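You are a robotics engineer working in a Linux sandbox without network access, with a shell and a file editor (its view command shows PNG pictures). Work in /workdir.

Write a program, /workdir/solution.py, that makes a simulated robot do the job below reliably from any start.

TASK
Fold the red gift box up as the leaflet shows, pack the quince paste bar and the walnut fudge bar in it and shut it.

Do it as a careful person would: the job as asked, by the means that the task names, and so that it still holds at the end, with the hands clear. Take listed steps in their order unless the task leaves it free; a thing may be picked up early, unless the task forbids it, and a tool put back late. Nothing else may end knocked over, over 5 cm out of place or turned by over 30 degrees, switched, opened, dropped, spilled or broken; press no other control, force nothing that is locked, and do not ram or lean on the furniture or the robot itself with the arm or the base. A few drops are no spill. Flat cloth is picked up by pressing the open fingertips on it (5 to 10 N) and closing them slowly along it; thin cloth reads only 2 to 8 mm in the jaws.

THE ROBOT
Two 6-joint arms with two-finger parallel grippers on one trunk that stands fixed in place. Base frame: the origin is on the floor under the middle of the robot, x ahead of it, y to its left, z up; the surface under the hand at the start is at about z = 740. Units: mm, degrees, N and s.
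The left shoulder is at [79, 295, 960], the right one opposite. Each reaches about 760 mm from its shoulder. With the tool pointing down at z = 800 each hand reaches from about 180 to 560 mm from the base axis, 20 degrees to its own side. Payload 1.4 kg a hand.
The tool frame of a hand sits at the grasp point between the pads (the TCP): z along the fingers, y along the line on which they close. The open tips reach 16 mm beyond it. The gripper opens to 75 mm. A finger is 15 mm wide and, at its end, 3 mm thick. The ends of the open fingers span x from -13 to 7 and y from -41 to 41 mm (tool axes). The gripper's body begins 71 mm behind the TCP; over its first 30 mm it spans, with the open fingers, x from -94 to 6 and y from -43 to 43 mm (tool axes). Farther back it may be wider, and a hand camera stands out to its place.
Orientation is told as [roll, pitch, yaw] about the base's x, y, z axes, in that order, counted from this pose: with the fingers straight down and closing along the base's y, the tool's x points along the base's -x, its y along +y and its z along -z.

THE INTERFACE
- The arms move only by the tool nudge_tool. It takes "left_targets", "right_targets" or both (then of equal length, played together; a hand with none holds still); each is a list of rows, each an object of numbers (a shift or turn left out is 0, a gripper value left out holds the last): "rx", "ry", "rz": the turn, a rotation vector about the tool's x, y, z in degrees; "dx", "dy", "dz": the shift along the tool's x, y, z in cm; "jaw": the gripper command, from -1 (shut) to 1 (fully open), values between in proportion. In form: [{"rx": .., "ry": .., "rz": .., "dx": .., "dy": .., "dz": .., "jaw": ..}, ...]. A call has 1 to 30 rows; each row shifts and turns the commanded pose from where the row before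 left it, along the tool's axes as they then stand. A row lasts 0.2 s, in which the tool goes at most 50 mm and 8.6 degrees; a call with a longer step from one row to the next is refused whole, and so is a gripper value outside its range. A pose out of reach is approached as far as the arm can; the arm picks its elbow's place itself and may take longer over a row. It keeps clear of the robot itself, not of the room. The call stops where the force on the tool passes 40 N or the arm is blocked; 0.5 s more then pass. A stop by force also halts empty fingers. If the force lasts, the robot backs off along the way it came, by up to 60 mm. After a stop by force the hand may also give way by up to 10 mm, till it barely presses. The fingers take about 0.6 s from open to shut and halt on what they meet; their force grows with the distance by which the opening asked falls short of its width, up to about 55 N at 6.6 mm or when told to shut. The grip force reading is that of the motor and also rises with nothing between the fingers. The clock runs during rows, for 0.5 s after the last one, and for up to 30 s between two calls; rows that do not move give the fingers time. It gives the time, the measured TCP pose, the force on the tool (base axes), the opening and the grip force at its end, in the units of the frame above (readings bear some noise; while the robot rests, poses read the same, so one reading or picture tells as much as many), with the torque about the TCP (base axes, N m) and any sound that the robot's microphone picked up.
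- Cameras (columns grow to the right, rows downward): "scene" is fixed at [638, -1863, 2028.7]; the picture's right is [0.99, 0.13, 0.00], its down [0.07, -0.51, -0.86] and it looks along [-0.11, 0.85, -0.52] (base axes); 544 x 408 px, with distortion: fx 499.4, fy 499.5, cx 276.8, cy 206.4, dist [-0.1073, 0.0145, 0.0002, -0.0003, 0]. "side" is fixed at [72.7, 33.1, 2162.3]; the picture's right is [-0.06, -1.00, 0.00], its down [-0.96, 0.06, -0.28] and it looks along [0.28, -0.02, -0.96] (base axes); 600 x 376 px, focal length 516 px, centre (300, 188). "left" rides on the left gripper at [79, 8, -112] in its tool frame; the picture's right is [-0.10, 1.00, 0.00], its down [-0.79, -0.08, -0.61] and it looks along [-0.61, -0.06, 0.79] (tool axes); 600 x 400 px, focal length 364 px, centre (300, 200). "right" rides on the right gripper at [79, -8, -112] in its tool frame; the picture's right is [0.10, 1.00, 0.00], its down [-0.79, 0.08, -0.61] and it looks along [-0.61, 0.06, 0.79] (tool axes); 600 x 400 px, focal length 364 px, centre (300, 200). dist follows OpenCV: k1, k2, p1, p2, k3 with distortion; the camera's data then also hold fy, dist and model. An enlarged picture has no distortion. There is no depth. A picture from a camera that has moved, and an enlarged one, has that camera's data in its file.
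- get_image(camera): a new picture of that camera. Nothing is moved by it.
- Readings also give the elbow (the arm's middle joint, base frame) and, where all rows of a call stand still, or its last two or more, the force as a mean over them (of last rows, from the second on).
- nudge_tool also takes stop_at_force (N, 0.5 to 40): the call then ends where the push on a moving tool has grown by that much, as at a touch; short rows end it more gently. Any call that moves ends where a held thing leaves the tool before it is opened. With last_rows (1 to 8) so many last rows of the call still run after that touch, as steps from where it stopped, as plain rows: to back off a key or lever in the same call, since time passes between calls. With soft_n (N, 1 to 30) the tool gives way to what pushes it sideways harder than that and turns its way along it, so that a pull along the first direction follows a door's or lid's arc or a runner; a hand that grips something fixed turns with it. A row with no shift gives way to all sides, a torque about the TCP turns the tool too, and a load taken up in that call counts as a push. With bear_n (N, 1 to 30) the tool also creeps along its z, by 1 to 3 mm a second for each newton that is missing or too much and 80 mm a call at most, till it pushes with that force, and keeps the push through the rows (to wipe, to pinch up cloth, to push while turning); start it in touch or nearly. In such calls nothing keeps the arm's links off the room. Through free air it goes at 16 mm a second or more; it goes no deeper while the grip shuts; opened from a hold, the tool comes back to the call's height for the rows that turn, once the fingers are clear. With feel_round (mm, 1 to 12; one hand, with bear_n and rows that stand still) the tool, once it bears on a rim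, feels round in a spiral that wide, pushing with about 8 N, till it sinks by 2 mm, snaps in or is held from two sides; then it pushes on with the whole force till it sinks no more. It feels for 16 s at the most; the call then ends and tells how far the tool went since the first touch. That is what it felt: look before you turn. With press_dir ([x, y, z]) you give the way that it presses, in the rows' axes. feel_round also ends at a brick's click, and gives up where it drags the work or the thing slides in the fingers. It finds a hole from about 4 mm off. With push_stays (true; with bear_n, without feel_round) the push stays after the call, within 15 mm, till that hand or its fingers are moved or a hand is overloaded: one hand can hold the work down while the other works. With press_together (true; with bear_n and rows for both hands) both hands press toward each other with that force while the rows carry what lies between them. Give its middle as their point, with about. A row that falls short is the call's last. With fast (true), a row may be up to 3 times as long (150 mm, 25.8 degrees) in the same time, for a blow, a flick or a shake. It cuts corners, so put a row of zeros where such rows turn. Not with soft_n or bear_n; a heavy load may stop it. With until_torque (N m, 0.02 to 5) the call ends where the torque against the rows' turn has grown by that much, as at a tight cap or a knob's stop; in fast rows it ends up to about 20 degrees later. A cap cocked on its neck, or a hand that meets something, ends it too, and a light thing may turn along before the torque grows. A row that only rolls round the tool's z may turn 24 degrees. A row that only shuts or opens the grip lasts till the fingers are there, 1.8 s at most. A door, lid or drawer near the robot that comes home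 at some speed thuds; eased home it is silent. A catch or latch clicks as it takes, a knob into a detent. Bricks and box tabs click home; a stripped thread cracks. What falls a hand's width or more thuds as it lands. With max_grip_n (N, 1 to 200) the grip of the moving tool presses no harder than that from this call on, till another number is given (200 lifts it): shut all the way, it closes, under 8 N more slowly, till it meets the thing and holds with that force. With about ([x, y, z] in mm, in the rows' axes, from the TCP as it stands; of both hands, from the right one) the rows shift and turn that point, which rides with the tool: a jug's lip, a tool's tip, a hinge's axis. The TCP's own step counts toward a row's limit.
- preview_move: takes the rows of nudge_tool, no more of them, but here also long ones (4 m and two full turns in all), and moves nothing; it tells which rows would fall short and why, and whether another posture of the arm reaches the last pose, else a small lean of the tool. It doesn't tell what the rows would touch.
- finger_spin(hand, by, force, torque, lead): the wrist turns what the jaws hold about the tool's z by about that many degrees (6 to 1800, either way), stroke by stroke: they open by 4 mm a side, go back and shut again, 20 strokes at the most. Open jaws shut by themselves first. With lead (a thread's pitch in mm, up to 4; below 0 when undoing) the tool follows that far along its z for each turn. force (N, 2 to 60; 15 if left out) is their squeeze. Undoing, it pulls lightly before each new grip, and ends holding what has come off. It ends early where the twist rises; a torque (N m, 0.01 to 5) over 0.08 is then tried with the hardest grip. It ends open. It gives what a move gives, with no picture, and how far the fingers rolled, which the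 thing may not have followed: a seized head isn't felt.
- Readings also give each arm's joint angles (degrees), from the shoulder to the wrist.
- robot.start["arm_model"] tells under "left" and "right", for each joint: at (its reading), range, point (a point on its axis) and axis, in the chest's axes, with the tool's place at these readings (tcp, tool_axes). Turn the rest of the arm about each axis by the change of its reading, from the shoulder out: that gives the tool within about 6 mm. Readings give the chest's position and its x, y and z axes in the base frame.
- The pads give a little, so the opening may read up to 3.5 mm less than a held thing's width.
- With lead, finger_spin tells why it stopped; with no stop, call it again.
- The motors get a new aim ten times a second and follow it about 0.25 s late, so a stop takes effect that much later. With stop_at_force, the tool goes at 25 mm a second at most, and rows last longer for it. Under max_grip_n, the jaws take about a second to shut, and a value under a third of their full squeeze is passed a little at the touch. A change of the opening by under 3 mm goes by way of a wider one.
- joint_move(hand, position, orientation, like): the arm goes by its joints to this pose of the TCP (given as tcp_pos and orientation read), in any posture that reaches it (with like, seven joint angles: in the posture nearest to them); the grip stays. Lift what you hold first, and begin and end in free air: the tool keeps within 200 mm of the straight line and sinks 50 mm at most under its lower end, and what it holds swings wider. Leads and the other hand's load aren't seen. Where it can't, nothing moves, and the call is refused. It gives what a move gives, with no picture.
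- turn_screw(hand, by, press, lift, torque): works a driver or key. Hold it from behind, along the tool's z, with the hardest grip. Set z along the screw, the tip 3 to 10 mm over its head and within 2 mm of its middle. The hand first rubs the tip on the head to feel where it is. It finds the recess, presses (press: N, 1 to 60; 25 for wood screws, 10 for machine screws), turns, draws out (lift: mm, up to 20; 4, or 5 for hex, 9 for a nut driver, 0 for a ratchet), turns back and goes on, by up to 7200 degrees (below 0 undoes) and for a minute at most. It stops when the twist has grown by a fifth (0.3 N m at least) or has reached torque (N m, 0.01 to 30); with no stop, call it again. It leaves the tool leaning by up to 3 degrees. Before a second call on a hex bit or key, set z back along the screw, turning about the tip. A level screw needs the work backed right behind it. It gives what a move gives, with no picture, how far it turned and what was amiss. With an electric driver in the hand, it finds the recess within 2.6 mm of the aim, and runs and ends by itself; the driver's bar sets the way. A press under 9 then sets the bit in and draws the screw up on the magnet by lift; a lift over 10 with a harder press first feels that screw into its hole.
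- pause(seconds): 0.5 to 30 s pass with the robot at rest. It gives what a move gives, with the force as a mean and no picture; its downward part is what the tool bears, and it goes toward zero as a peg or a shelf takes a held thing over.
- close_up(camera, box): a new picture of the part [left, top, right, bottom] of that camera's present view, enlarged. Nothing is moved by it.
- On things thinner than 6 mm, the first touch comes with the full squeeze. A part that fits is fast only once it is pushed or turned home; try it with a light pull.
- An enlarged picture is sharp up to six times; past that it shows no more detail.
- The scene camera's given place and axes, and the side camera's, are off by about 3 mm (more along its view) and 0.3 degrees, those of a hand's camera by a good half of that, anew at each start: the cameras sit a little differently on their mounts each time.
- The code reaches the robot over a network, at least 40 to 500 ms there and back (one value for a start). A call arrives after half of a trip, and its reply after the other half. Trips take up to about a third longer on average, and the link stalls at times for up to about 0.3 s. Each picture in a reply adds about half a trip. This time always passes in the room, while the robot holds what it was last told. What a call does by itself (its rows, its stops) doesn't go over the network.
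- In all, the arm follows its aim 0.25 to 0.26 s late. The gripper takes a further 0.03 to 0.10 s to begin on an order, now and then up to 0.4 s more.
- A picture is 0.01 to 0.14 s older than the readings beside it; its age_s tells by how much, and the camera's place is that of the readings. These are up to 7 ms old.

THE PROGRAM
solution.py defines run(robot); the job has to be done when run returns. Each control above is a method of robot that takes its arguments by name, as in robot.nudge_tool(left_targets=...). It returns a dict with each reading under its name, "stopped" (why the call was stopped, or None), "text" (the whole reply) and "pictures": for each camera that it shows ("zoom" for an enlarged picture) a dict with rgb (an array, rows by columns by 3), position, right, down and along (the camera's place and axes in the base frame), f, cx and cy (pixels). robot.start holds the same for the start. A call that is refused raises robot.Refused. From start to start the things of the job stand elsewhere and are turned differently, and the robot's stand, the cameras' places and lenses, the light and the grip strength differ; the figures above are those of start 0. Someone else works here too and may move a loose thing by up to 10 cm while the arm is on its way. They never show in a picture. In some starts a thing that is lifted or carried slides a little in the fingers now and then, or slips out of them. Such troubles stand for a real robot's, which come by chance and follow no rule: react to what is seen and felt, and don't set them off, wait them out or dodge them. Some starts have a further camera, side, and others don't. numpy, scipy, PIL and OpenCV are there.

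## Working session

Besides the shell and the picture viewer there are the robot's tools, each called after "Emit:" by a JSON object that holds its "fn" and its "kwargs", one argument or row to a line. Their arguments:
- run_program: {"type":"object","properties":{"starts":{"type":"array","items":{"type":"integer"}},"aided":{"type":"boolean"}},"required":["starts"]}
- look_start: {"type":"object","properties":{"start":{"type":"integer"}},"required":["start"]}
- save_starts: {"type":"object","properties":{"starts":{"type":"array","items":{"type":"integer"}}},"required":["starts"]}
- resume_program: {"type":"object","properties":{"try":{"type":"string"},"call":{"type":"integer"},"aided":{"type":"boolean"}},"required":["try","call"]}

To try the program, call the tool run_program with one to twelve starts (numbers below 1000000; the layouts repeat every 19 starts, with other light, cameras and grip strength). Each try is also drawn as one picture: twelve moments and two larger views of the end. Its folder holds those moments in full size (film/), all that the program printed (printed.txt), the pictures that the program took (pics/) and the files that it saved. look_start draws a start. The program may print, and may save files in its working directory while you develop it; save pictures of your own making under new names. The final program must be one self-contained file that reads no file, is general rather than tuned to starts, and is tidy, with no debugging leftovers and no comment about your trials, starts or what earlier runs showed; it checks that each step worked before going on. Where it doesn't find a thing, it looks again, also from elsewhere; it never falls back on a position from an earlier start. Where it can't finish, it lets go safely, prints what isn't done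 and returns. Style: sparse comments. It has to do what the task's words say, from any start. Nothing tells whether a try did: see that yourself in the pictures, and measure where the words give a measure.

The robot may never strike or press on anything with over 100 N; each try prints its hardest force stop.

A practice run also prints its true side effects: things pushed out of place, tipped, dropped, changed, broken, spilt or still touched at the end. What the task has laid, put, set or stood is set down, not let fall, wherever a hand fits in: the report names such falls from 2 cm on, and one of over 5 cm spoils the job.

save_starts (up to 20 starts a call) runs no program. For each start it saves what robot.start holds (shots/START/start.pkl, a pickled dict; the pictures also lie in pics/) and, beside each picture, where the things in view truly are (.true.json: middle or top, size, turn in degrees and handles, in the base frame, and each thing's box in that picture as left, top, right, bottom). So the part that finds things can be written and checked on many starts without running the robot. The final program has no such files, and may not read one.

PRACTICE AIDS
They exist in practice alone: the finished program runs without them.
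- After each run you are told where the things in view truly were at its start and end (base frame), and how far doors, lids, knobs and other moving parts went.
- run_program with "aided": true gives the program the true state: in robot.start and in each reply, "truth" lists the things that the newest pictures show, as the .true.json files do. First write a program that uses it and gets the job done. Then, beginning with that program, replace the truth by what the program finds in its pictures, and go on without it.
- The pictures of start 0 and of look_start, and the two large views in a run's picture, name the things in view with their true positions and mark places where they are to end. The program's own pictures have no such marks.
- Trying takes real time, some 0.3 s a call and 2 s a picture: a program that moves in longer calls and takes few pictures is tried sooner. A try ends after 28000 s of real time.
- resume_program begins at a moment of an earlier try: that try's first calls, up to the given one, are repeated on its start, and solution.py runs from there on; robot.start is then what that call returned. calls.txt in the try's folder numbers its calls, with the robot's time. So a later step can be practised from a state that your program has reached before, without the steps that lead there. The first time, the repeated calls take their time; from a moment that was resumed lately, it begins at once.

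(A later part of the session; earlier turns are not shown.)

```bash
cd /workdir; cat dev/job2.py dev/job3.py
```

```text
    # The ears and the side walls

    def side_frame(self, side):
        """The frame on a side wall's crease, its second axis inward; the arm on that side and the other one."""
        return Frame(self.box, (0, 1), (-side, 0), (side * 88.3, 0)), *self.arms[::-side]

    def pin(self, side):
        """Holds the base down with the other arm, for the work on this side."""
        if self.pinned == side:
            return
        self.unpin()
        W, arm, other = self.side_frame(side)
        press = W((-13, 123, CARD), hand(180, 27, 12), jaw=-1, tip=END)
        self.rig.swing({arm: W((-30, -70, 170), hand(180, 25, -35), jaw=-1), other: press.but(-170 * press.R[:, 2] + 20 * UP)})
        self.rig.move({other: [press.but(-60 * press.R[:, 2])]}, 200)
        self.hold(other, press, 16)
        self.note('pin', other)
        self.pinned = side

    def unpin(self):
        if self.pinned:
            self.unhold(self.side_frame(self.pinned)[2], 170)
        self.pinned = 0

    def open_ears(self, side):
        return [(name, s) for name, s in (('bear' + letter(side), 1), ('fear' + letter(side), -1)) if self.box[name] < 76]

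    def fold_ears(self, side):
        self.pin(side)
        W, arm, _ = self.side_frame(side)
        for name, s in self.open_ears(side):
            def on(angle, force=0.0, speed=None):
                pitch = np.clip(angle * 0.35, 0, 42) if s > 0 else np.clip(14 + angle / 3, 0, 14)
                E, t = self.box.but(**{name: angle}).panels()[name]
                p = E @ vec(side * 123, s * 72, -5) + t
                p[2] = TABLE + 18 + max(angle, 0) / 25
                return Step(p, W((0, 0, 0), hand(180, pitch, -48)).R, force * E[:, 2], -1, speed=speed)

            def back(step, by):
                return step.but(W.R @ vec(0, -0.75, 0.65) * by)
            first = on(min(self.box[name], 0)).but(W.R @ vec(s * (25 if s > 0 else 38), 0, 0))
            self.rig.move({arm: [back(first, 80).but(speed=200), first, on(0, 1.5, 60), on(25, 2.5), on(50, 3.5), on(75, 3.5), on(100, 3.5),
                                 on(125, 3.5), on(146 + 6 * s, 3.2 + 0.5 * s)]}, 100)
            self.rig.pause(5)
            self.note(name, arm)
            self.rig.move({arm: [on(115, 1.5), on(88, 0, 30), on(68, 0, 40), back(on(60), 90)]}, 120)
            self.expect(**{name: 90})
            self.note(name + ' off', arm)
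        self.see('front', 'back', 'fear' + letter(side), 'bear' + letter(side))

    def square_up(self, side):
        """Pushes the back and the front wall upright, till the ears stand on the base."""
        W, arm, _ = self.side_frame(side)

        def behind(v, out=0, force=0, speed=None):
            return W((v, 14 - out, 31 + 0.4 * out), hand(180, 25, -68), (-force, 0, 0), jaw=-1, tip=END, speed=speed)

        def before(v, up=0, speed=None):
            return W((v, 25 - up * 0.6, 55 + up), hand(180, 10, -30), jaw=-1, tip=(-14, 0, 8), speed=speed)
        if self.box['back'] < 82:
            self.rig.swing({arm: behind(70, 160)})
            self.rig.move({arm: [behind(98, 60), behind(98), behind(75, 0, 1, 60), behind(61, 0, 2.5, 60)]}, 150, rest=5)
            self.note('back held', arm)
            self.rig.move({arm: [behind(72, speed=25), behind(85), behind(85, 60), behind(40, 120), before(-30, 130)]}, 150)
            self.expect(back=85)
            self.note('back up', arm)
        if self.box['front'] < 82:
            self.rig.move({arm: [before(-60, 130), before(-95, 40), before(-95), before(-50, speed=60), before(-75, speed=20),
                                 before(-80, 60), before(-60, 130)]}, 150)
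            self.expect(front=85)
            self.note('front up', arm)

    def fold_side(self, side):
        n = letter(side)
        if self.pinned != side:
            self.pin(side)
            self.see('front', 'back', 'outer' + n, 'top' + n, 'inner' + n)
        curled = self.box['top' + n] + self.box['inner' + n] > 65
        if not self.locked and self.box['outer' + n] < 75:
            self.square_up(side)
        if self.box['outer' + n] < 25 and not curled:
            self.raise_side(side)
            self.see('front', 'back', 'outer' + n, 'top' + n)
            self.mark('outer' + n)
        self.rig.heard = ''
        if curled and self.box['outer' + n] >= 75:
            self.seat_side(side)
        elif curled or self.box['outer' + n] >= 25:
            self.roll_side(side, curled)
        self.see('front', 'back', 'outer' + n, 'top' + n, 'inner' + n)
        if self.box['outer' + n] > 80 and (curled or 'click' in self.rig.heard):
            self.locked.add(side)

    def raise_side(self, side):
        W, arm, _ = self.side_frame(side)

        def curl(radius, angle, roll, inward=0, normal=0, jaw=1):
            return W.under(-5, radius, angle, hand(180, 25, -roll), inward, normal, jaw=jaw, tip=(7, -18.75 * (jaw + 1), 16.5))
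        self.rig.swing({arm: W((-5, -146, 70), hand(180, 25, -8), jaw=1, tip=PAD)})
        self.catch_edge(arm, W, -5, 135.4, 25)
        self.rig.move({arm: [curl(113, 30, 55, 0, 2), curl(113, 45, 52, 0, 2.5),
                             curl(114, 65, 48, 0, 2.5, 0.2), curl(114, 90, 40, 0, 2.5, -0.2)]}, 90, rest=15)
        self.note('side 90', arm)
        self.rig.move({arm: [curl(114, 65, 48, 0, 0, -0.2), curl(114, 45, 52, 0, 0, -0.2), curl(165, 35, 52, 0, 0, -0.2),
                             curl(200, 50, 40, 0, 0, -0.2)]}, 120)
        self.expect(**{'outer' + letter(side): 44, 'top' + letter(side): 8})
        self.note('side off', arm)

    def roll_side(self, side, curled):
        """Rolls the inner wall over the ears and presses its tabs into the base."""
        W, arm, other = self.side_frame(side)
        n, held = letter(side), other.step()

        def curl(radius, angle, roll, normal=0, width=0):
            return W.under(-5, radius, angle, hand(180, 25, -roll), 0, normal, jaw=opening(width), tip=(7, -width / 2, 16.5))

        def over(angle, roll, width, force):
            c, s = cos_sin(angle)
            at = vec(-5, 3.3, 67) + 46 * vec(0, s, c) + (1.3 + angle / 55) * vec(0, -c, s)
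            return W(at, hand(180, 30, -roll), force * vec(0, c, -s), opening(width), (7, width / 2 + (3 if angle < 90 else 0), 16.5))

        def pinch(width, height=26, down=0, v=-5):
            return W((v, 3.3, height), hand(180, 30, 0), (0, 0, -down), opening(width), END)
        if curled:
            start = max(self.box['outer' + n] - 20, 5)
            self.rig.swing({arm: curl(150, start + 15, 55, 0, 70)})
            self.rig.move({arm: [curl(100, start, 55, 0, 70), curl(48, start, 55, 0, 70), curl(48, 60, 55, 2, 66), curl(48, 88, 48, 3.5, 60)]}, 60)
            self.note('upright', arm)
            self.rig.move({arm: [curl(48, 88, 20, 3, 54), over(120, 0, 50, 3)]}, 60)
        else:
            self.rig.swing({arm: curl(200, 45, 48)})
            self.rig.move({arm: [curl(160, 28, 55), curl(112, 30, 55), curl(112, 60, 50, 1), curl(112, 88, 40, 2.5)]}, 120)
            self.note('roll 0', arm)
            self.rig.move({arm: [over(0, 36, 75, 2.5), over(20, 32, 75, 4.5), over(45, 24, 75, 5), over(70, 15, 75, 5), over(95, 5, 75, 5),
                                 over(115, 0, 75, 4.5)]}, 45)
            self.rig.move({arm: [over(125, 0, 64, 4.5)]}, 25)
        self.note('roll 125', arm)
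        self.rig.move({arm: [over(140, 0, 50, 4.5), over(160, 0, 28, 4)], other: [held, held.but(push=-6 * UP)]}, 25)
        self.note('roll 160', arm)
        self.rig.move({arm: [pinch(28), pinch(0)]}, 40, rest=4)
        self.note('home', arm)
        # In a light pinch the outer finger slips and the inner one drags the tabs down.
        for force in (17, 21, 24)[:self.presses]:
            if self.rig.heard.count('click') < 2:
                self.rig.move({arm: [pinch(14), pinch(14, 30)]}, 40)
                self.rig.move({arm: [pinch(0, 30)]}, rest=5, max_grip_n=5)
                self.note('light', arm)
                self.rig.move({arm: [pinch(0, 28, 8), pinch(0, 26, force)]}, 10, rest=2)
                self.note('down', arm)
                self.rig.move({arm: [pinch(0)]})
        self.presses = 3
        self.rig.move({arm: [pinch(40), pinch(40, 110, v=-30)], other: [held, held]}, max_grip_n=200)
        folds = (90, 79, 100) if 'click' in self.rig.heard else (51, 54, 59)
        self.expect(**dict(zip(('outer' + n, 'top' + n, 'inner' + n), folds)))
        self.note('rolled', arm)

    def seat_side(self, side):
        """Presses on the wall's top with the side of a finger till the tabs click."""
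        W, arm, _ = self.side_frame(side)
        top = W((-22, 5, 68), hand(180, 30, -62), jaw=-1, tip=(5, -7, 4))
        self.rig.move({arm: [top.but(35 * UP, speed=200), top.but(8 * UP), top.but(-2 * UP, speed=35), top.but(-4 * UP, push=-17 * UP)]}, rest=3)
        self.note('seat', arm)
        self.rig.move({arm: [top.but(5 * UP), top.but(W.R @ vec(0, -30, 50))]})
        self.note('seated', arm)

    # The bars

    def grip_for(self, arm, bar):
        """A grip across the bar's width that the arm can take, or None."""
        for off, pitch, flip in product((0, 15, -15), (15, 25, 6, 35), (0, 180)):
            step = Step(bar.at(0, 0, 10), hand(bar['yaw'] + flip + off, pitch), jaw=1, tip=(0, 0, 16.5))
            if arm.comfort([step, step.but(60 * UP)]) > 8:
                return step

    def coax(self, arm, name):
        """Turns a bar that lies badly for the fingers by pushing on one of its corners."""
        bar, ways = self.bars[name], []
        for u, v in product((-1, 1), (-1, 1)):
            way = [Step(p, hand(np.degrees(np.arctan2(*(arm.chain.points[0] - p)[1::-1])), np.clip((arm.distance(p) - 430) / 4.5, 0, 50)), jaw=-1)
                   for across, w in ((58, 60), (58, 7), (-10, 7), (10, 70)) for p in [bar.at(32 * u, across * v, w)]]
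            after = Box(*bar.at(0, -20 * v)[:2], bar['yaw'] - 50 * u * v)
            if arm.comfort(way) > 3:
                ways.append((self.grip_for(arm, after) is None, abs(arm.distance(after.t) - 400), way, after))
        if not ways:
            raise Failed('the %s is out of reach' % name)
        *_, way, self.bars[name] = min(ways, key=lambda option: option[:2])
        self.rig.swing({arm: way[0]})
        self.rig.move({arm: way[1:]}, 50)
        self.note('coaxed', arm)

    def pick(self, arm, name):
        """Takes a bar across its width. It is looked at till the hand stands ready right before it. Returns the grip."""
        for _ in range(6):
            before = self.bars[name]
            grip = self.grip_for(arm, before)
            self.rig.swing({arm: grip.but(grip.R @ vec(10, 0, -80)) if grip else arm.eye_on(before.t, 300)}, rest=2)
            self.see_bar(arm, name)
            if remaining(before, self.bars[name]) < 70:
                grip = self.grip_for(arm, self.bars[name])
                if grip:
                    break
                self.coax(arm, name)
        else:
            raise Failed('the %s cannot be taken' % name)
        self.rig.move({arm: [grip.but(40 * UP), grip.but(22 * UP)]})
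        self.rig.settle([arm], 2, 1)
        self.note('over bar', arm)
        self.rig.move({arm: [grip]}, 50, trimmed=True)
        self.rig.move({arm: [grip.but(jaw=-1)]}, rest=5, trimmed=True, max_grip_n=25)
        self.note('gripped', arm)
        self.check_hold(arm, name)
        return grip.but(jaw=-1)

    def check_hold(self, arm, name):
        if not 45 < arm.width < 56:
            raise Failed('the %s is not in the fingers' % name)

    def shift_bar(self, arm, name, spot):
        grip = self.pick(arm, name)
        pitch = np.degrees(np.arccos(-grip.R[2, 2]))
        put = Step(spot.at(0, 0, 10), hand(spot['yaw'] + 180, pitch), tip=grip.tip)
        self.rig.move({arm: [grip.but(32 * UP, speed=80), put.but(32 * UP), put.but(12 * UP), put.but(speed=30)]}, rest=2)
        self.note('down', arm)
        self.rig.move({arm: [put.but(jaw=1), put.but(15 * UP, speed=40), put.but(90 * UP)]}, rest=2, max_grip_n=200)
        self.bars[name] = spot
        self.see_bar(arm, name)
        self.rig.swing({arm: arm.parked()})

    def packed(self, name):
        u, v, _ = self.box.local(self.bars[name].t)
        return abs(u) < 40 and abs(v) < 30

    def pack(self, name, level):
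        side = 1 if self.bars[name]['y'] < 0 else -1
        W, arm, _ = self.side_frame(side)
        grip = self.pick(arm, name)
        pitch = np.degrees(np.arccos(-grip.R[2, 2]))
        put = W((2, 88.3, CARD + 10 + 19 * level), hand(270, pitch), tip=grip.tip)
        high = TABLE + 115 - put.at[2]
        self.rig.move({arm: [grip.but(40 * UP, speed=80), grip.but(105 * UP)]})
        self.rig.swing({arm: put.but(high * UP + W.R @ vec(-20, -130, 0))}, 150)
        self.rig.move({arm: [put.but(high * UP), put.but((high - 25) * UP)]})
        self.rig.settle([arm], 2, 1)
        self.note('over box', arm)
        self.rig.move({arm: [put.but(12 * UP), put.but(speed=30)]}, 70, rest=2, trimmed=True)
        self.note('down', arm)
        self.rig.move({arm: [put.but(jaw=opening(59))]}, rest=2, trimmed=True, max_grip_n=200)
        self.rig.move({arm: [put.but(15 * UP, speed=40), put.but(high * UP), put.but(high * UP + W.R @ vec(-40, -130, 40))]}, trimmed=True)
        self.note('packed', arm)
        self.bars[name] = Box(self.box['x'], self.box['y'], self.box['yaw'])
        self.see('back', 'lid', 'tuck')

    # The lid

    def on_tuck(self, side, slope, lean, width=0, push=(0, 0, 0), back=0):
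        """The pinch on the tuck, whose crease lies `slope` degrees ahead of upright; the hand leans to the front."""
        W = self.side_frame(side)[0]
        a, b = np.radians([slope, lean])
        step = W((57 - 105 * np.sin(a) - 17 * np.sin(b), 63, 66 + 105 * np.cos(a) + 17 * np.cos(b)), hand(270, 40, lean),
                 push, opening(width), END)
        return step.but(-back * step.R[:, 2])

    def slope(self):
        return self.box['back'] + self.box['lid'] - 90

    def hold_lid(self, side):
        arm = self.side_frame(side)[1]
        self.rig.swing({arm: self.on_tuck(side, self.slope(), 14, 70, back=75)})
        self.rig.move({arm: [self.on_tuck(side, self.slope(), 8, 70), self.on_tuck(side, self.slope(), 8)]}, rest=3)
        self.note('tuck gripped', arm)
        if not 1 < arm.width < 6:
            raise Failed('the tuck is not in the fingers')
        self.rig.move({arm: [self.on_tuck(side, -7, 6, 0, (0, 0, -9))]}, 40)
        self.expect(back=87, lid=-4)
        self.note('lid held', arm)

    def release_lid(self, side, slope, lean):
        arm = self.side_frame(side)[1]
        self.rig.move({arm: [self.on_tuck(side, slope, lean)]}, 60)
        self.rig.move({arm: [self.on_tuck(side, slope, lean, 25)]}, rest=2)
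        self.rig.move({arm: [self.on_tuck(side, slope, lean, 25, back=75)]})
        self.note('lid free', arm)

    def fold_wing(self, side):
        """One hand holds the lid by its tuck while the other gathers the wing against the lid."""
        self.hold_lid(-side)
        W, arm, other = self.side_frame(side)
        name, held = 'wing' + letter(side), other.step()
        E, t = self.box.panels()['lid']
        F = W.moved(W.local(E @ vec(side * 76.6, 184, CARD / 2) + t))

        def around(angle, width, force=0.0, radius=45, speed=None):
            c, s = cos_sin(angle)
            R = hand(102 - angle / 26, -45, min(0, (angle - 120) / 8))
            return F(vec(1.3 * c - radius * s, -1.3 * s - radius * c, 0), R, force * vec(-c, s, 0), opening(width),
                     (7, -width / 2 - (3 if angle < 90 else 0), 16.5), speed)
        self.rig.swing({arm: around(0, 0, radius=100).but(F.R @ vec(-40, 0, 40))})
        self.rig.move({arm: [around(-12, 0, radius=90), around(-22, 0, radius=50)]}, 120)
        self.note('behind', arm)
        for part in (((-8, 40, 1), (8, 75, 2.5), (30, 75, 3.5), (55, 75, 3.5), (80, 75, 3.5), (100, 75, 3.5)), ((120, 66, 3.5), (140, 44, 2), (155, 22, 0))):
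            steps = [around(*step) for step in part]
            self.rig.move({arm: steps, other: [held.but(push=held.push - 0.7 * step.push) for step in steps]}, 40)
            self.note('wing %d' % part[-1][0], arm)
        self.rig.pause(5)
        self.note('held', arm, other)
        self.rig.move({arm: [around(150, 50), around(125, 72), around(95, 75), around(60, 75, radius=70, speed=80),
                             around(60, 0, radius=130, speed=120)]}, 40)
        self.release_lid(-side, -7, 8)
        self.expect(**{name: 91})
        self.see('back', 'lid', 'tuck', name)

    def bend_tuck(self, side=-1):
        self.hold_lid(side)
        arm = self.side_frame(side)[1]
        self.rig.move({arm: [self.on_tuck(side, slope, lean, 0, (1.5, 0, -6)) for slope, lean in ((-12, 25), (-16, 50), (-19, 70), (-20, 88))]}, 100)
        self.note('tuck', arm)
        self.rig.pause(4)
        self.release_lid(side, -2, 58)
        self.expect(tuck=58)
        self.see('back', 'lid', 'tuck')

    def shut(self, side=-1):
        """Sets the fingers astride the lid and the tuck, carries the tuck in behind the front wall and presses the lid home."""
        W, arm, _ = self.side_frame(side)

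        def section(slope):
            """The tuck's crease, the way from there down the lid, and the lid's outward normal."""
            c, s = cos_sin(slope)
            return vec(np.interp(slope, (0, 25), (61, 54)) - 105.1 * s, 80, 66 + 105.1 * c), vec(s, 0, -c), vec(c, 0, s)

        def rear(at, lean, width, push):
            return W(at, hand(270, 40, lean), push, opening(width), (7, -width / 2, 16.5))

        def astride(slope, tuck, lean, radius, down=0.0, force=0.0):
            crease, _, normal = section(slope)
            _, along, out = section(slope + tuck)
            across = section(lean)[2]
            front = crease - radius * along + CARD / 2 * out
            width = ((crease - front) @ normal + CARD / 2) / (normal @ across) + np.clip((130 - slope - tuck) * 0.7, 0, 24)
            return rear(front + width * across, lean, width, -down * UP - force * normal)

        def on_lid(slope, lean, force, width=75):
            crease, along, normal = section(slope)
            return rear(crease + 30 * along + CARD / 2 * normal, lean, width, -force * normal)
        start = astride(-6, 55, 8, 38)
        self.rig.swing({arm: start.but(W.R @ vec(-20, -40, 50))})
        self.rig.move({arm: [start.but(25 * UP, speed=120)] + [astride(*step) for step in ((-6, 59, 8, 36), (-2, 85, 4, 34, 1), (4, 102, 0, 34, 2))]}, 60)
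        self.note('astride', arm)
        self.rig.move({arm: [astride(*step) for step in ((9, 114, 0, 37, 4), (14, 122, 2, 38, 4), (28, 122, 14, 38, 2, 1.5), (45, 122, 28, 38, 1.5, 2.5),
                                                        (58, 122, 39, 38, 1.5, 3), (67, 122, 44, 38, 1.5, 3))]}, 80)
        self.note('in', arm)
        self.rig.move({arm: [on_lid(68, 24, 3, 44), on_lid(70, 10, 3, 58), on_lid(78, 8, 4)]}, 80)
        self.note('open', arm)
        home = on_lid(90, 8, 10)
        self.rig.move({arm: [home.but(push=home.push + W.R @ vec(-2, 0, 0))]}, 40)
        self.note('close', arm)
        self.rig.pause(12)
        self.note('held', arm)
        self.rig.move({arm: [home.but(push=-3 * UP), home.but(15 * UP, push=(0, 0, 0), speed=12), home.but(70 * UP, push=(0, 0, 0))]})
        self.note('off', arm)
        self.expect(back=89, lid=88, tuck=90)
        self.see('back', 'lid')
```

```bash
cd /workdir; cat dev/vis.py dev/exp.py dev/log.py dev/e30.py dev/e36.py dev/dry.py dev/show.py dev/lib.py dev/sub.py pr.sh dryall.sh
```

```text
class Box:
    """Where the box lies and how far each crease is folded."""

    def __init__(self, x, y, yaw, **folds):
        self.state = dict(x=x, y=y, yaw=yaw, **folds)
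        self.R, self.t = turn((0, 0, 1), yaw), vec(x, y, TABLE)

    def __getitem__(self, name):
        return self.state.get(name, 0.0)

    def but(self, **changes):
        return Box(**{**self.state, **changes})

    def at(self, u, v, w=0.0):
        return self.R @ vec(u, v, w) + self.t

    def local(self, p):
        return (p - self.t) @ self.R

    def panels(self):
        return {name: (self.R @ R, self.R @ t + self.t) for name, (R, t) in panel_poses(self.state).items()}


class View:
    """A picture without distortion and its camera's pose."""

    def __init__(self, picture):
        self.f, self.c = picture['f'], vec(picture['cx'], picture['cy'])
        self.rgb = picture['rgb']
        if 'dist' in picture:
            K = np.array([[self.f, 0, self.c[0] - 0.5], [0, picture['fy'], self.c[1] - 0.5], [0, 0, 1]])
            self.rgb = cv2.undistort(self.rgb, K, np.array(picture['dist'], float))
        self.p = vec(*picture['position'])
        self.R = Rotation.from_matrix(np.c_[picture['right'], picture['down'], picture['along']]).as_matrix()
        smooth = cv2.GaussianBlur(self.rgb.astype(np.float32), (0, 0), 0.7)
        self.light = smooth.mean(2)
        self.red = (smooth[..., 0] - smooth[..., 1:].max(2)) / (smooth[..., 0] + 15)
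        card = self.red > 0.5
        self.bright = np.median(self.light[card]) * 1.1 if card.sum() > 50 else 50.0

    def project(self, X, shift=None):
        p, R = self.p, self.R
        if shift is not None:
            p, R = p + shift[:3], expm(np.radians(shift[3:])) @ R
        d = (X - p) @ R
        return self.f * d[..., :2] / np.maximum(d[..., 2:], 5.0) + self.c

    def sample(self, image, x, outside=np.nan):
        return map_coordinates(image, [x[..., 1] - 0.5, x[..., 0] - 0.5], order=1, cval=outside)

    def evidence(self):
        """1 on red card, -1 on what is light and not red, 0 on what may be a hand."""
        return np.float32(self.red > 0.42) - np.float32((self.red < 0.3) & (self.light > self.bright))

    def silhouette(self, box, shift=None):
        mask = np.zeros(self.red.shape, np.uint8)
        for name, (R, t) in box.panels().items():
            x = self.project(CORNERS[name] @ R.T + t, shift)
            cv2.fillConvexPoly(mask, cv2.convexHull(np.int32(np.clip(x - 0.5, -2e4, 2e4) * 8)), 1, shift=3)
        return mask

    def matches(self, box, shift, reach):
        """For points on the model's outline, the nearest step from red to light along the normal."""
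        mask, found = self.silhouette(box, shift), {}
        steps = np.arange(-reach - 4, reach + 4.01, 0.5)
        for name, (R, t) in box.panels().items():
            P, T = EDGES[name]
            N = np.cross(T, (0, 0, 1))
            x, ahead, out, top = (self.project((P + d) @ R.T + t, shift) for d in (0, T, N, vec(0, 0, CARD)))
            n = (ahead - x)[:, ::-1] * (-1, 1)
            n *= (np.sign(((out - x) * n).sum(1)) / (np.linalg.norm(n, axis=1) + 1e-9))[:, None]
            upper = (((top - x) * n).sum(1) > 0)[:, None]
            x, P = np.where(upper, top, x), P + upper * vec(0, 0, CARD)
            free = (self.sample(mask, x + 2.5 * n, 1) == 0) & (self.sample(mask, x + 5 * n, 1) == 0)
            P, x, n = P[free], x[free], n[free]
            line = x[:, None] + steps[:, None] * n[:, None]
            red, light = self.sample(self.red, line), self.sample(self.light, line)
            step = ((red[:, 7:-8] > 0.4) & (red[:, 8:-7] <= 0.4) & (red[:, 15:] < 0.28)
                    & (light[:, 15:] > self.bright))
            i = np.flatnonzero(step.any(1))
            if len(i):
                k = np.where(step[i], np.abs(steps[7:-8]), 1e9).argmin(1) + 7
                offset = steps[k] + 0.5 * (red[i, k] - 0.4) / (red[i, k] - red[i, k + 1])
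                found[name] = P[i], n[i], x[i] + offset[:, None] * n[i]
        return found


def fit_box(views, box, free, slack, reaches):
    """Fits the box's `free` values (name: spread) and each camera's pose (spread `slack`) to the outline.

    Returns the box, the cameras' shifts and the number of close edge points on each panel."""
    names = list(free)
    spread = np.r_[list(free.values()), np.repeat(np.array(slack * len(views), float), 3)]
    x = np.zeros(len(spread))

    def unpack(x):
        x = x * spread
        return box.but(**{n: box[n] + d for n, d in zip(names, x)}), x[len(names):].reshape(-1, 6)

    def errors(x):
        model, shifts = unpack(x)
        poses = model.panels()
        return [(name, ((view.project(P @ poses[name][0].T + poses[name][1], shift) - to) * n).sum(1))
                for view, shift, found in zip(views, shifts, seen) for name, (P, n, to) in found.items()]

    for reach in reaches:
        model, shifts = unpack(x)
        seen = [view.matches(model, shift, reach) for view, shift in zip(views, shifts)]
        if not any(seen):
            return box, unpack(x * 0)[1], {}
        scale = max(reach / 5, 0.7)
        for _ in range(3):
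            e = np.concatenate([e for _, e in errors(x)])
            J = np.array([np.concatenate([e for _, e in errors(x + d)]) - e for d in np.eye(len(x)) * 1e-4]).T * 1e4
            w = 0.3 / (scale ** 2 + e ** 2)
            x = x - np.linalg.solve(J.T @ (J * w[:, None]) + np.eye(len(x)), J.T @ (w * e) + x)
    close = {}
    for name, e in errors(x):
        close[name] = close.get(name, 0) + int((np.abs(e) < 1.5).sum())
    return *unpack(x), close


GRID = 4.0


def table_grid(w=0.0):
    x, y = np.meshgrid(np.arange(0, 1100, GRID), np.arange(-800, 800, GRID))
    return np.dstack([x, y, np.full_like(x, TABLE + w)])


def search_blank(views):
    """The flat blank's rough place, by template, and the share of it that shows red."""
    grid = table_grid(CARD)
    seen = [view.sample(view.evidence(), view.project(grid), 0) for view in views]
    score = np.float32(np.max(seen, 0) + 0.3 * np.minimum(np.min(seen, 0), 0) * (np.max(seen, 0) <= 0))
    best = 0.0, None
    for yaw in range(-180, 180, 5):
        shape = np.zeros((161, 161), np.float32)
        for panel in PANELS.values():
            outline = np.array(panel[3]) @ turn((0, 0, 1), yaw)[:2, :2].T
            cv2.fillPoly(shape, [np.int32(np.round(outline / GRID + 80))], 1)
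        kernel = 2 * shape - cv2.dilate(shape, np.ones((9, 9)))
        _, top, _, (i, j) = cv2.minMaxLoc(cv2.filter2D(score, -1, kernel, borderType=cv2.BORDER_CONSTANT))
        top /= np.abs(kernel).sum()
        if top > best[0]:
            best = top, Box(*grid[j, i, :2], yaw)
    return best[1], best[0]


np.set_printoptions(precision=1,suppress=True,linewidth=170)
SHORT={'front wall':'front','back wall':'back','lid':'lid','tuck flap':'tuck'}
for _s,_n in (('left','L'),('right','R')):
    for _a,_b in (('front ear','fear'),('back ear','bear'),('lid wing','wing'),('outer wall','outer'),('wall top','top'),('inner wall','inner')): SHORT[_s+' '+_a]=_b+_n
def truth(r):
    out={}
    for t in r.get('truth',[]):
        if t['name']=='red gift box': out['box']=(t['centre'],t['yaw'],t['tilt'])
        elif 'now' in t: out[SHORT[t['name'][13:]]]=t['now']
        elif 'bar' in t['name']: out[t['name']]=(t['centre'],t['yaw'])
    return out
def run(robot):
    robot=Logged(robot)
    try: go(robot)
    except Failed as e: print('== NOT DONE',e)
    finally:
        robot.save(); _pk.dump(SEEN,open('seen.pkl','wb'))
DRY=False; SEEN=[]
def dbg(a,q,m): b=a.balls(q); return f' miss {m:.0f} q {np.degrees(q).round()} low {(b[:,2]-b[:,3]).min()-TABLE:.0f}'
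def lean_note(a,step,lean): print('== lean',a.name,lean,step.at.round())
def _freeze(v):
    if isinstance(v,Box): return ('Box',type(v).__name__,v.state)
    if isinstance(v,dict): return {k:_freeze(x) for k,x in v.items()}
    return v
def _thaw(v):
    if isinstance(v,tuple) and v and isinstance(v[0],str) and v[0]=='Box': return globals()[v[1]](**v[2])
    if isinstance(v,dict): return {k:_thaw(x) for k,x in v.items()}
    return v
class X(Job):
    """experiment helper"""
    def __init__(s,robot):
        s.robot=robot; s.T={}; s.live=set()
        if STATE:
            import base64,zlib
            d=_pk.loads(zlib.decompress(base64.b64decode(STATE))); now=robot.start
            for c in d['start']['pictures'].values(): c['rgb']=np.zeros((8,8,3),'u1')
            robot.start=d['start']; Job.__init__(s,robot); s.T=d['T']; robot.n=d['n']; s.__dict__.update(_thaw(d['extra']))
            for a in s.rig.arms:
                a.rest_at(d[a.name]['aim']); a.__dict__.update(d[a.name])
            s.upd(now)
            if s.box is None: s.box=s.real
        else: Job.__init__(s,robot); s.upd(robot.start)
        s.L,s.R=s.arms; globals()['JOB']=s; robot.hook=s.upd
    def mark(s,name):
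        extra=_freeze({k:v for k,v in s.__dict__.items() if k not in('robot','rig','arms','L','R','T','live')})
        st={k:v for k,v in s.robot.start.items() if k not in('truth','pictures','text')}
        st['pictures']={c:{k:v for k,v in p.items() if k!='rgb'} for c,p in s.robot.start['pictures'].items()}
        d=dict(start=st,T=s.T,n=s.robot.n,extra=extra,**{a.name:{k:getattr(a,k) for k in('cal','side','jaw','aim','sent','q','want','trim','push','tip','width')} for a in s.rig.arms})
        _pk.dump(d,open(f'mark_{name}.pkl','wb')); print('MARK',name,s.robot.n,'t',s.rig.last.get('time_s'),'real',round(_time.time()-s.robot.t0))
    def survey(s):
        box=s.box=s.real; S=[]
        for n in BARS: s.bars[n]=Box(*s.T[n][0][:2],s.T[n][1]) if n in s.T else None
        for a in s.arms: s.rig.jump(a,vec(330,a.sign*300,930),DOWN)
        for a in s.arms:
            for *w,d in SURVEY:
                q=survey_joints(a,np.maximum(box.at(0,20),(400,-1e3,0)),w,d)
                if q is None: print('== no pose',a.name,w); continue
                P=a.true(q)
                s.rig.swing({a:Step(*P,tip=(0,0,0))},rest=3)
                if DRY: continue
                v=s.rig.look(a); t=sight(v,box); s.keep('survey',[v],())
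                if t: S.append((v,t))
                else: print('no sight',a.name,w)
            s.rig.swing({a:Step(vec(330,a.sign*300,930),DOWN)})
        if not DRY:
            b,m=calibrate(S,box); print('cal',b.state,s.T['box'],m,[a.cal.round(2).tolist() for a in s.rig.arms])
            b,m=calibrate(S,box,(.3,.3,.3)); print('cal',b.state,m,[a.cal.round(2).tolist() for a in s.rig.arms])
        for n in BARS: s.bars[n]=Box(*s.T[n][0][:2],s.T[n][1])
    def upd(s,r):
        t=truth(r); s.T.update(t)
        if t: s.prev=s.live; s.live=set(t); s.fresh=getattr(s,'fresh',set())|s.live
    def note(s,tag,*arms):
        for a in arms: s.st(a,tag)
    def expect(s,**k): s.box=s.box.but(**k)
    def keep(s,kind,views,names):
        if not DRY: SEEN.append(dict(kind=kind,n=s.robot.n,names=names,box=s.box.state,bars=_freeze(s.bars),T=dict(s.T),fresh=set(s.fresh),pinned=s.pinned,
            hands={a.name:(*a.pose(),a.width,a.q) for a in s.arms},cal={a.name:a.cal for a in s.arms},views=[dict(rgb=v.rgb,f=v.f,c=v.c,p=v.p,R=v.R,arm=v.arm.name,q=v.q,side=v.side) for v in views]))
    def see(s,*names):
        s.fresh=set(); V=s.eyes(); s.fresh=set(s.live)|getattr(s,'prev',set()) if len(V)>1 else set(s.live)
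        if DRY: return
        s.keep('box',V,names); c,y,_=s.T['box']
        s.box=s.box.but(x=c[0],y=c[1],yaw=y,**{k:v for k,v in s.T.items() if k in PANELS and k in s.fresh}); s.fresh=set()
        print('see',s.robot.n,s.state())
    def see_bar(s,arm,name):
        v=s.rig.look(arm)
        if DRY: return
        s.keep('bar',[v],name); c,y=s.T[name]; s.bars[name]=Box(c[0],c[1],y); print('bar',name,c,y)
    @property
    def real(s):
        c,y,_=s.T['box']; return Box(c[0],c[1],y,**{k:v for k,v in s.T.items() if k in PANELS})
    def mv(s,a,steps,speed=120,tag=None,**k):
        s.rig.move({a:steps},speed,**k)
        if tag is not None: s.st(a,tag)
    def st(s,a,tag=''):
        b=s.real if 'box' in s.T else s.box; tip=b.local(a.point()); g=a.step(); w=np.degrees(logm(g.R@a.pose()[1].T))@b.R
        snd=[l for l in s.rig.last.get('text','').split('\n') if 'heard' in l]
        i=lambda v:'(%d %d %d)'%tuple(np.round(v))
        print(tag,a.name[0],s.robot.n,'tip',i(tip),'err',i(b.local(g.at)-tip),'F',i(a.force@b.R),'w%.1f'%a.width,'|',s.state(),*snd)
    def state(s):
        if 'box' not in s.T: return ''
        return ' '.join(f'{k}={v:.{int(abs(v)<3)}f}' for k,v in s.T.items() if k in PANELS and abs(v)>0.45 and k in s.live)+' box %d,%d,%d %d %d'%(*s.T['box'][0],*s.T['box'][1:])
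import pickle as _pk, time as _time
class Logged:
    """dev only: records every call and reply"""
    def __init__(s, robot):
        s._r=robot; s.start=robot.start; s.Refused=robot.Refused; s.log=[('start',{},robot.start)]; s.t0=_time.time(); s.n=0; s.hook=lambda r:0
    def __getattr__(s,name):
        f=getattr(s._r,name)
        def g(**k):
            s.n+=1
            r=f(**k); s.log.append((name,k,{a:b for a,b in r.items() if a!='pictures'})); s.hook(r); return r
        return g
    def save(s):
        _pk.dump(s.log,open('log.pkl','wb')); print('real time',round(_time.time()-s.t0,1),'calls',s.n)
def go(robot):
    X(robot).work()
class Y(X):
    def mark(s,name):
        X.mark(s,name)
        if name=='rollL' and s.side>0: s.presses=0
def go(robot):
    Y(robot).work()
"""dry run of solution.py against a kinematic stand-in: prints reach warnings and clearances"""
import pickle,sys,numpy as np,builtins,os
ns={}; exec(open('solution.py').read(),ns); exec(open('dev/geo.py').read(),ns)
st=pickle.load(open(f'shots/{sys.argv[1]}/start.pkl','rb'))
import json,glob
st['truth']=[t for f in glob.glob(f'shots/{sys.argv[1]}/pics/*.true.json') for t in json.load(open(f))['things']]
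def where():
    import traceback
    return '/'.join(f'{f.name}:{f.lineno}' if i==0 else f.name for i,f in enumerate([f for f in traceback.extract_stack() if f.filename=='<string>' and f.name not in('g','play','<lambda>','achieve','move')][::-1][:2]))
class Fake:
    class Refused(Exception): pass
    def __init__(s):
        s.start=st; s.r={k:v for k,v in st.items() if k not in('pictures','truth')}; s.r['text']='heard: click, click'; s.t=0
        s.ch={h:ns['Chain'](st['arm_model'][h],np.array(st['chest position'])) for h in ('left','right')}
        s.pose={h:(np.array(st[h+'_tcp_pos']),ns['from_rpy'](st[h+'_orientation'])) for h in s.ch}; s.q={h:s.ch[h].q0 for h in s.ch}
        s.arms={h:ns['Arm'](h,st) for h in s.ch}
        if ns['STATE']:
            import base64,zlib
            d=pickle.loads(zlib.decompress(base64.b64decode(ns['STATE'])))
            for h in s.ch: s.q[h]=d[h]['aim']; s.put(h,*d[h]['sent']); s.arms[h].cal=d[h]['cal']
    def put(s,h,p,R):
        s.pose[h]=p,R; s.q[h]=s.ch[h].ik(p,R,s.q[h])[0]; q=np.degrees(s.q[h])
        s.r.update({h+'_tcp_pos':list(p),h+'_orientation':list(ns['to_rpy'](R)),h+'_joint angles':list(np.insert(q,2,0))})
    def joint_move(s,hand,position,orientation,**k):
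        s.put(hand,np.array(position),ns['from_rpy'](orientation)); return dict(s.r)
    def nudge_tool(s,left_targets=None,right_targets=None,**k):
        m=1e9; worst={}; s.bar={25:1,200:0}.get(k.get('max_grip_n'),getattr(s,'bar',0))
        for i in range(len(left_targets or right_targets)):
            for h,rows in (('left',left_targets),('right',right_targets)):
                if rows:
                    r=rows[i];p,R=s.pose[h]; s.r[h+'_width']=max(rows[i]['jaw']*37.5+37.5,51 if s.bar else 2.7); s.put(h,p+R@np.array([r.get(k,0) for k in('dx','dy','dz')])*10,R@ns['expm'](np.radians([r.get(k,0) for k in('rx','ry','rz')])))
            for h,rows in (('left',left_targets),('right',right_targets)):
                if rows and 'JOB' in ns:
                    p,R=s.arms[h].true(s.q[h]); P,Lb=ns['cloud'](ns['Step'](p,R,tip=(0,0,0)),rows[i]['jaw'])
                    B=s.arms[h].balls(s.q[h])[-7:]; P=np.vstack([P[::2]]+[b[:3]+b[3]*ns['SPH'][::2] for b in B]); Lb=np.r_[Lb[::2],['arm']*(7*60)]
                    keep=(Lb!='tip')&(P[:,2]<1000); P,Lb=P[keep],Lb[keep]
                    if len(P) and not np.any(ns['JOB'].arms[h=='right'].push):
                      for name,(Rp,t) in ns['JOB'].box.panels().items():
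                        near=abs((P-t)@Rp[:,2])<8
                        if near.any():
                            d=ns['panel_dist'](P[near],name,Rp,t)[0]; j=d.argmin()
                            if d[j]<4 and i>1: worst.setdefault((h[0],name,str(Lb[near][j])),i)
            a,b=[s.arms[h].balls(s.q[h]) for h in s.ch]; a[15:,3]+=12; b[15:,3]+=12; a[:15,3]-=4; b[:15,3]-=4
            m=min(m,(np.linalg.norm(a[:,None,:3]-b[None,:,:3],axis=2)-a[:,None,3]-b[None,:,3]).min()); s.t+=.2
        s.t+=.7
        if worst and os.environ.get('HIT'): builtins.print('call',ns['JOB'].robot.n,where(),'touch',' '.join('/'.join(k)+'@%d'%i for k,i in worst.items()))
        if m<14: builtins.print('ARMS CLOSE',where(),round(m),np.round(s.pose['left'][0]),np.round(s.pose['right'][0]))
        return dict(s.r)
    def get_image(s,camera,**k): s.t+=.3; return dict(stopped=None,pictures={camera:st['pictures'][camera]})
    def close_up(s,camera,**k): s.t+=.3; return dict(stopped=None,pictures={'zoom':st['pictures'][camera]})
    def pause(s,seconds): s.t+=seconds; return dict(s.r)
ns['print']=lambda *a: builtins.print(*a) if (len(sys.argv)>2 or str(a[0]).startswith(('REACH','==','Starting'))) else None
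ns['Arm'].pose=lambda s:s.true(s.aim)
ns["DRY"]=True; f=Fake(); os.chdir('/tmp'); ns['run'](f); print('sim time',f.t)
"""show.py RUN kind [indices]: contact sheet of recorded views with the true model drawn in"""
import sys,glob,pickle,numpy as np,cv2
exec(open('dev/lib.py').read())
def load(run):
    return pickle.load(open(glob.glob(f'runs/{run}*/seen.pkl')[0],'rb'))
def mkview(d):
    v=View(dict(rgb=d['rgb'],f=d['f'],cx=d['c'][0],cy=d['c'][1],position=d['p'],right=d['R'][:,0],down=d['R'][:,1],along=d['R'][:,2])); v.name=d['arm']; return v
def truebox(e):
    c,y,_=e['T']['box']; return Box(c[0],c[1],y,**{k:v for k,v in e['T'].items() if k in PANELS})
def wire(im,v,box,shift=None,col=(0,255,255),k=1):
    for name,(R,t) in box.panels().items():
        P=np.array([(u,w,CARD/2) for u,w in PANELS[name][3]])@R.T+t
        cv2.polylines(im,[np.int32((v.project(P,shift)*k-.5)*8)],True,col,1,cv2.LINE_AA,3)
def sheet(ims,cols=3,out='pics/s.png'):
    h,w=ims[0].shape[:2]; ims=ims+[np.zeros_like(ims[0])]*(-len(ims)%cols)
    cv2.imwrite(out,np.vstack([np.hstack(ims[i:i+cols]) for i in range(0,len(ims),cols)])[...,::-1])
if __name__=='__main__':
    S=[e for e in load(sys.argv[1]) if e['kind'] in sys.argv[2].split(',')]
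    if len(sys.argv)>3: S=[S[int(i)] for i in sys.argv[3].split(',')]
    ims=[]
    for i,e in enumerate(S):
        for d in e['views']:
            v=mkview(d); im=v.rgb.copy()
            if e['kind']=='covered':
                p,R=e['hands'][v.name][:2]
                for x in v.project(p+np.array(e['names'])@R.T): cv2.circle(im,tuple(np.int32(x)),1,(0,255,0),-1)
            elif len(sys.argv)<5: wire(im,v,truebox(e))
            cv2.putText(im,f"{i} n{e['n']} {v.name}",(5,15),0,.5,(0,255,0),1); ims.append(im)
    sheet(ims,min(3,len(ims)))
import sys,pickle,json,glob,time
sys.path.insert(0,'/workdir/dev'); import sheet
for _f in ('kin','boxm','vis','arm','plan','geo'): exec(compile(open(f'/workdir/dev/{_f}.py').read(),_f,'exec'))
np.set_printoptions(precision=1,suppress=True,linewidth=170)
def shot(s):
    st=pickle.load(open(f'/workdir/shots/{s}/start.pkl','rb'))
    return st,{t['name']:t for f in glob.glob(f'/workdir/shots/{s}/pics/*.true.json') for t in json.load(open(f))['things']}
def overlay(view,box,shift=None):
    im=view.rgb.copy()
    for n,(R,t) in box.panels().items():
        x=view.project(np.array([(u,v,CARD/2) for u,v in PANELS[n][3]])@R.T+t,shift)
        cv2.polylines(im,[np.int32(np.clip(x-.5,-2e4,2e4)*8)],True,(0,255,0),1,cv2.LINE_AA,3)
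    return im
def sub(f,a,b):
    f='/workdir/dev/'+f+'.py'; s=open(f).read(); assert s.count(a)==1,(f,a,s.count(a)); open(f,'w').write(s.replace(a,b))
def between(f,a,z,b):
    f='/workdir/dev/'+f+'.py'; s=open(f).read(); assert s.count(a)==1,(f,a,s.count(a)); i=s.index(a); j=s.index(z,i) if z else len(s); open(f,'w').write(s[:i]+b+s[j:])
# pr.sh N [drop-regex]: the first N lines of the last run's prints, shortened
cat $(ls -d runs/* | tail -1)/printed.txt | sed -E "s/ (${2:-zzz})=[-0-9.]+//g" | cut -c1-200 | head -${1:-50}
export OMP_NUM_THREADS=1 OPENBLAS_NUM_THREADS=1
echo ${@:-$(seq 0 18)} | tr ' ' '\n' | xargs -P2 -I{} sh -c 'echo "s{} $(python3 dev/dry.py {} 2>&1 | uniq | tail -4 | cut -c1-170)"'
```

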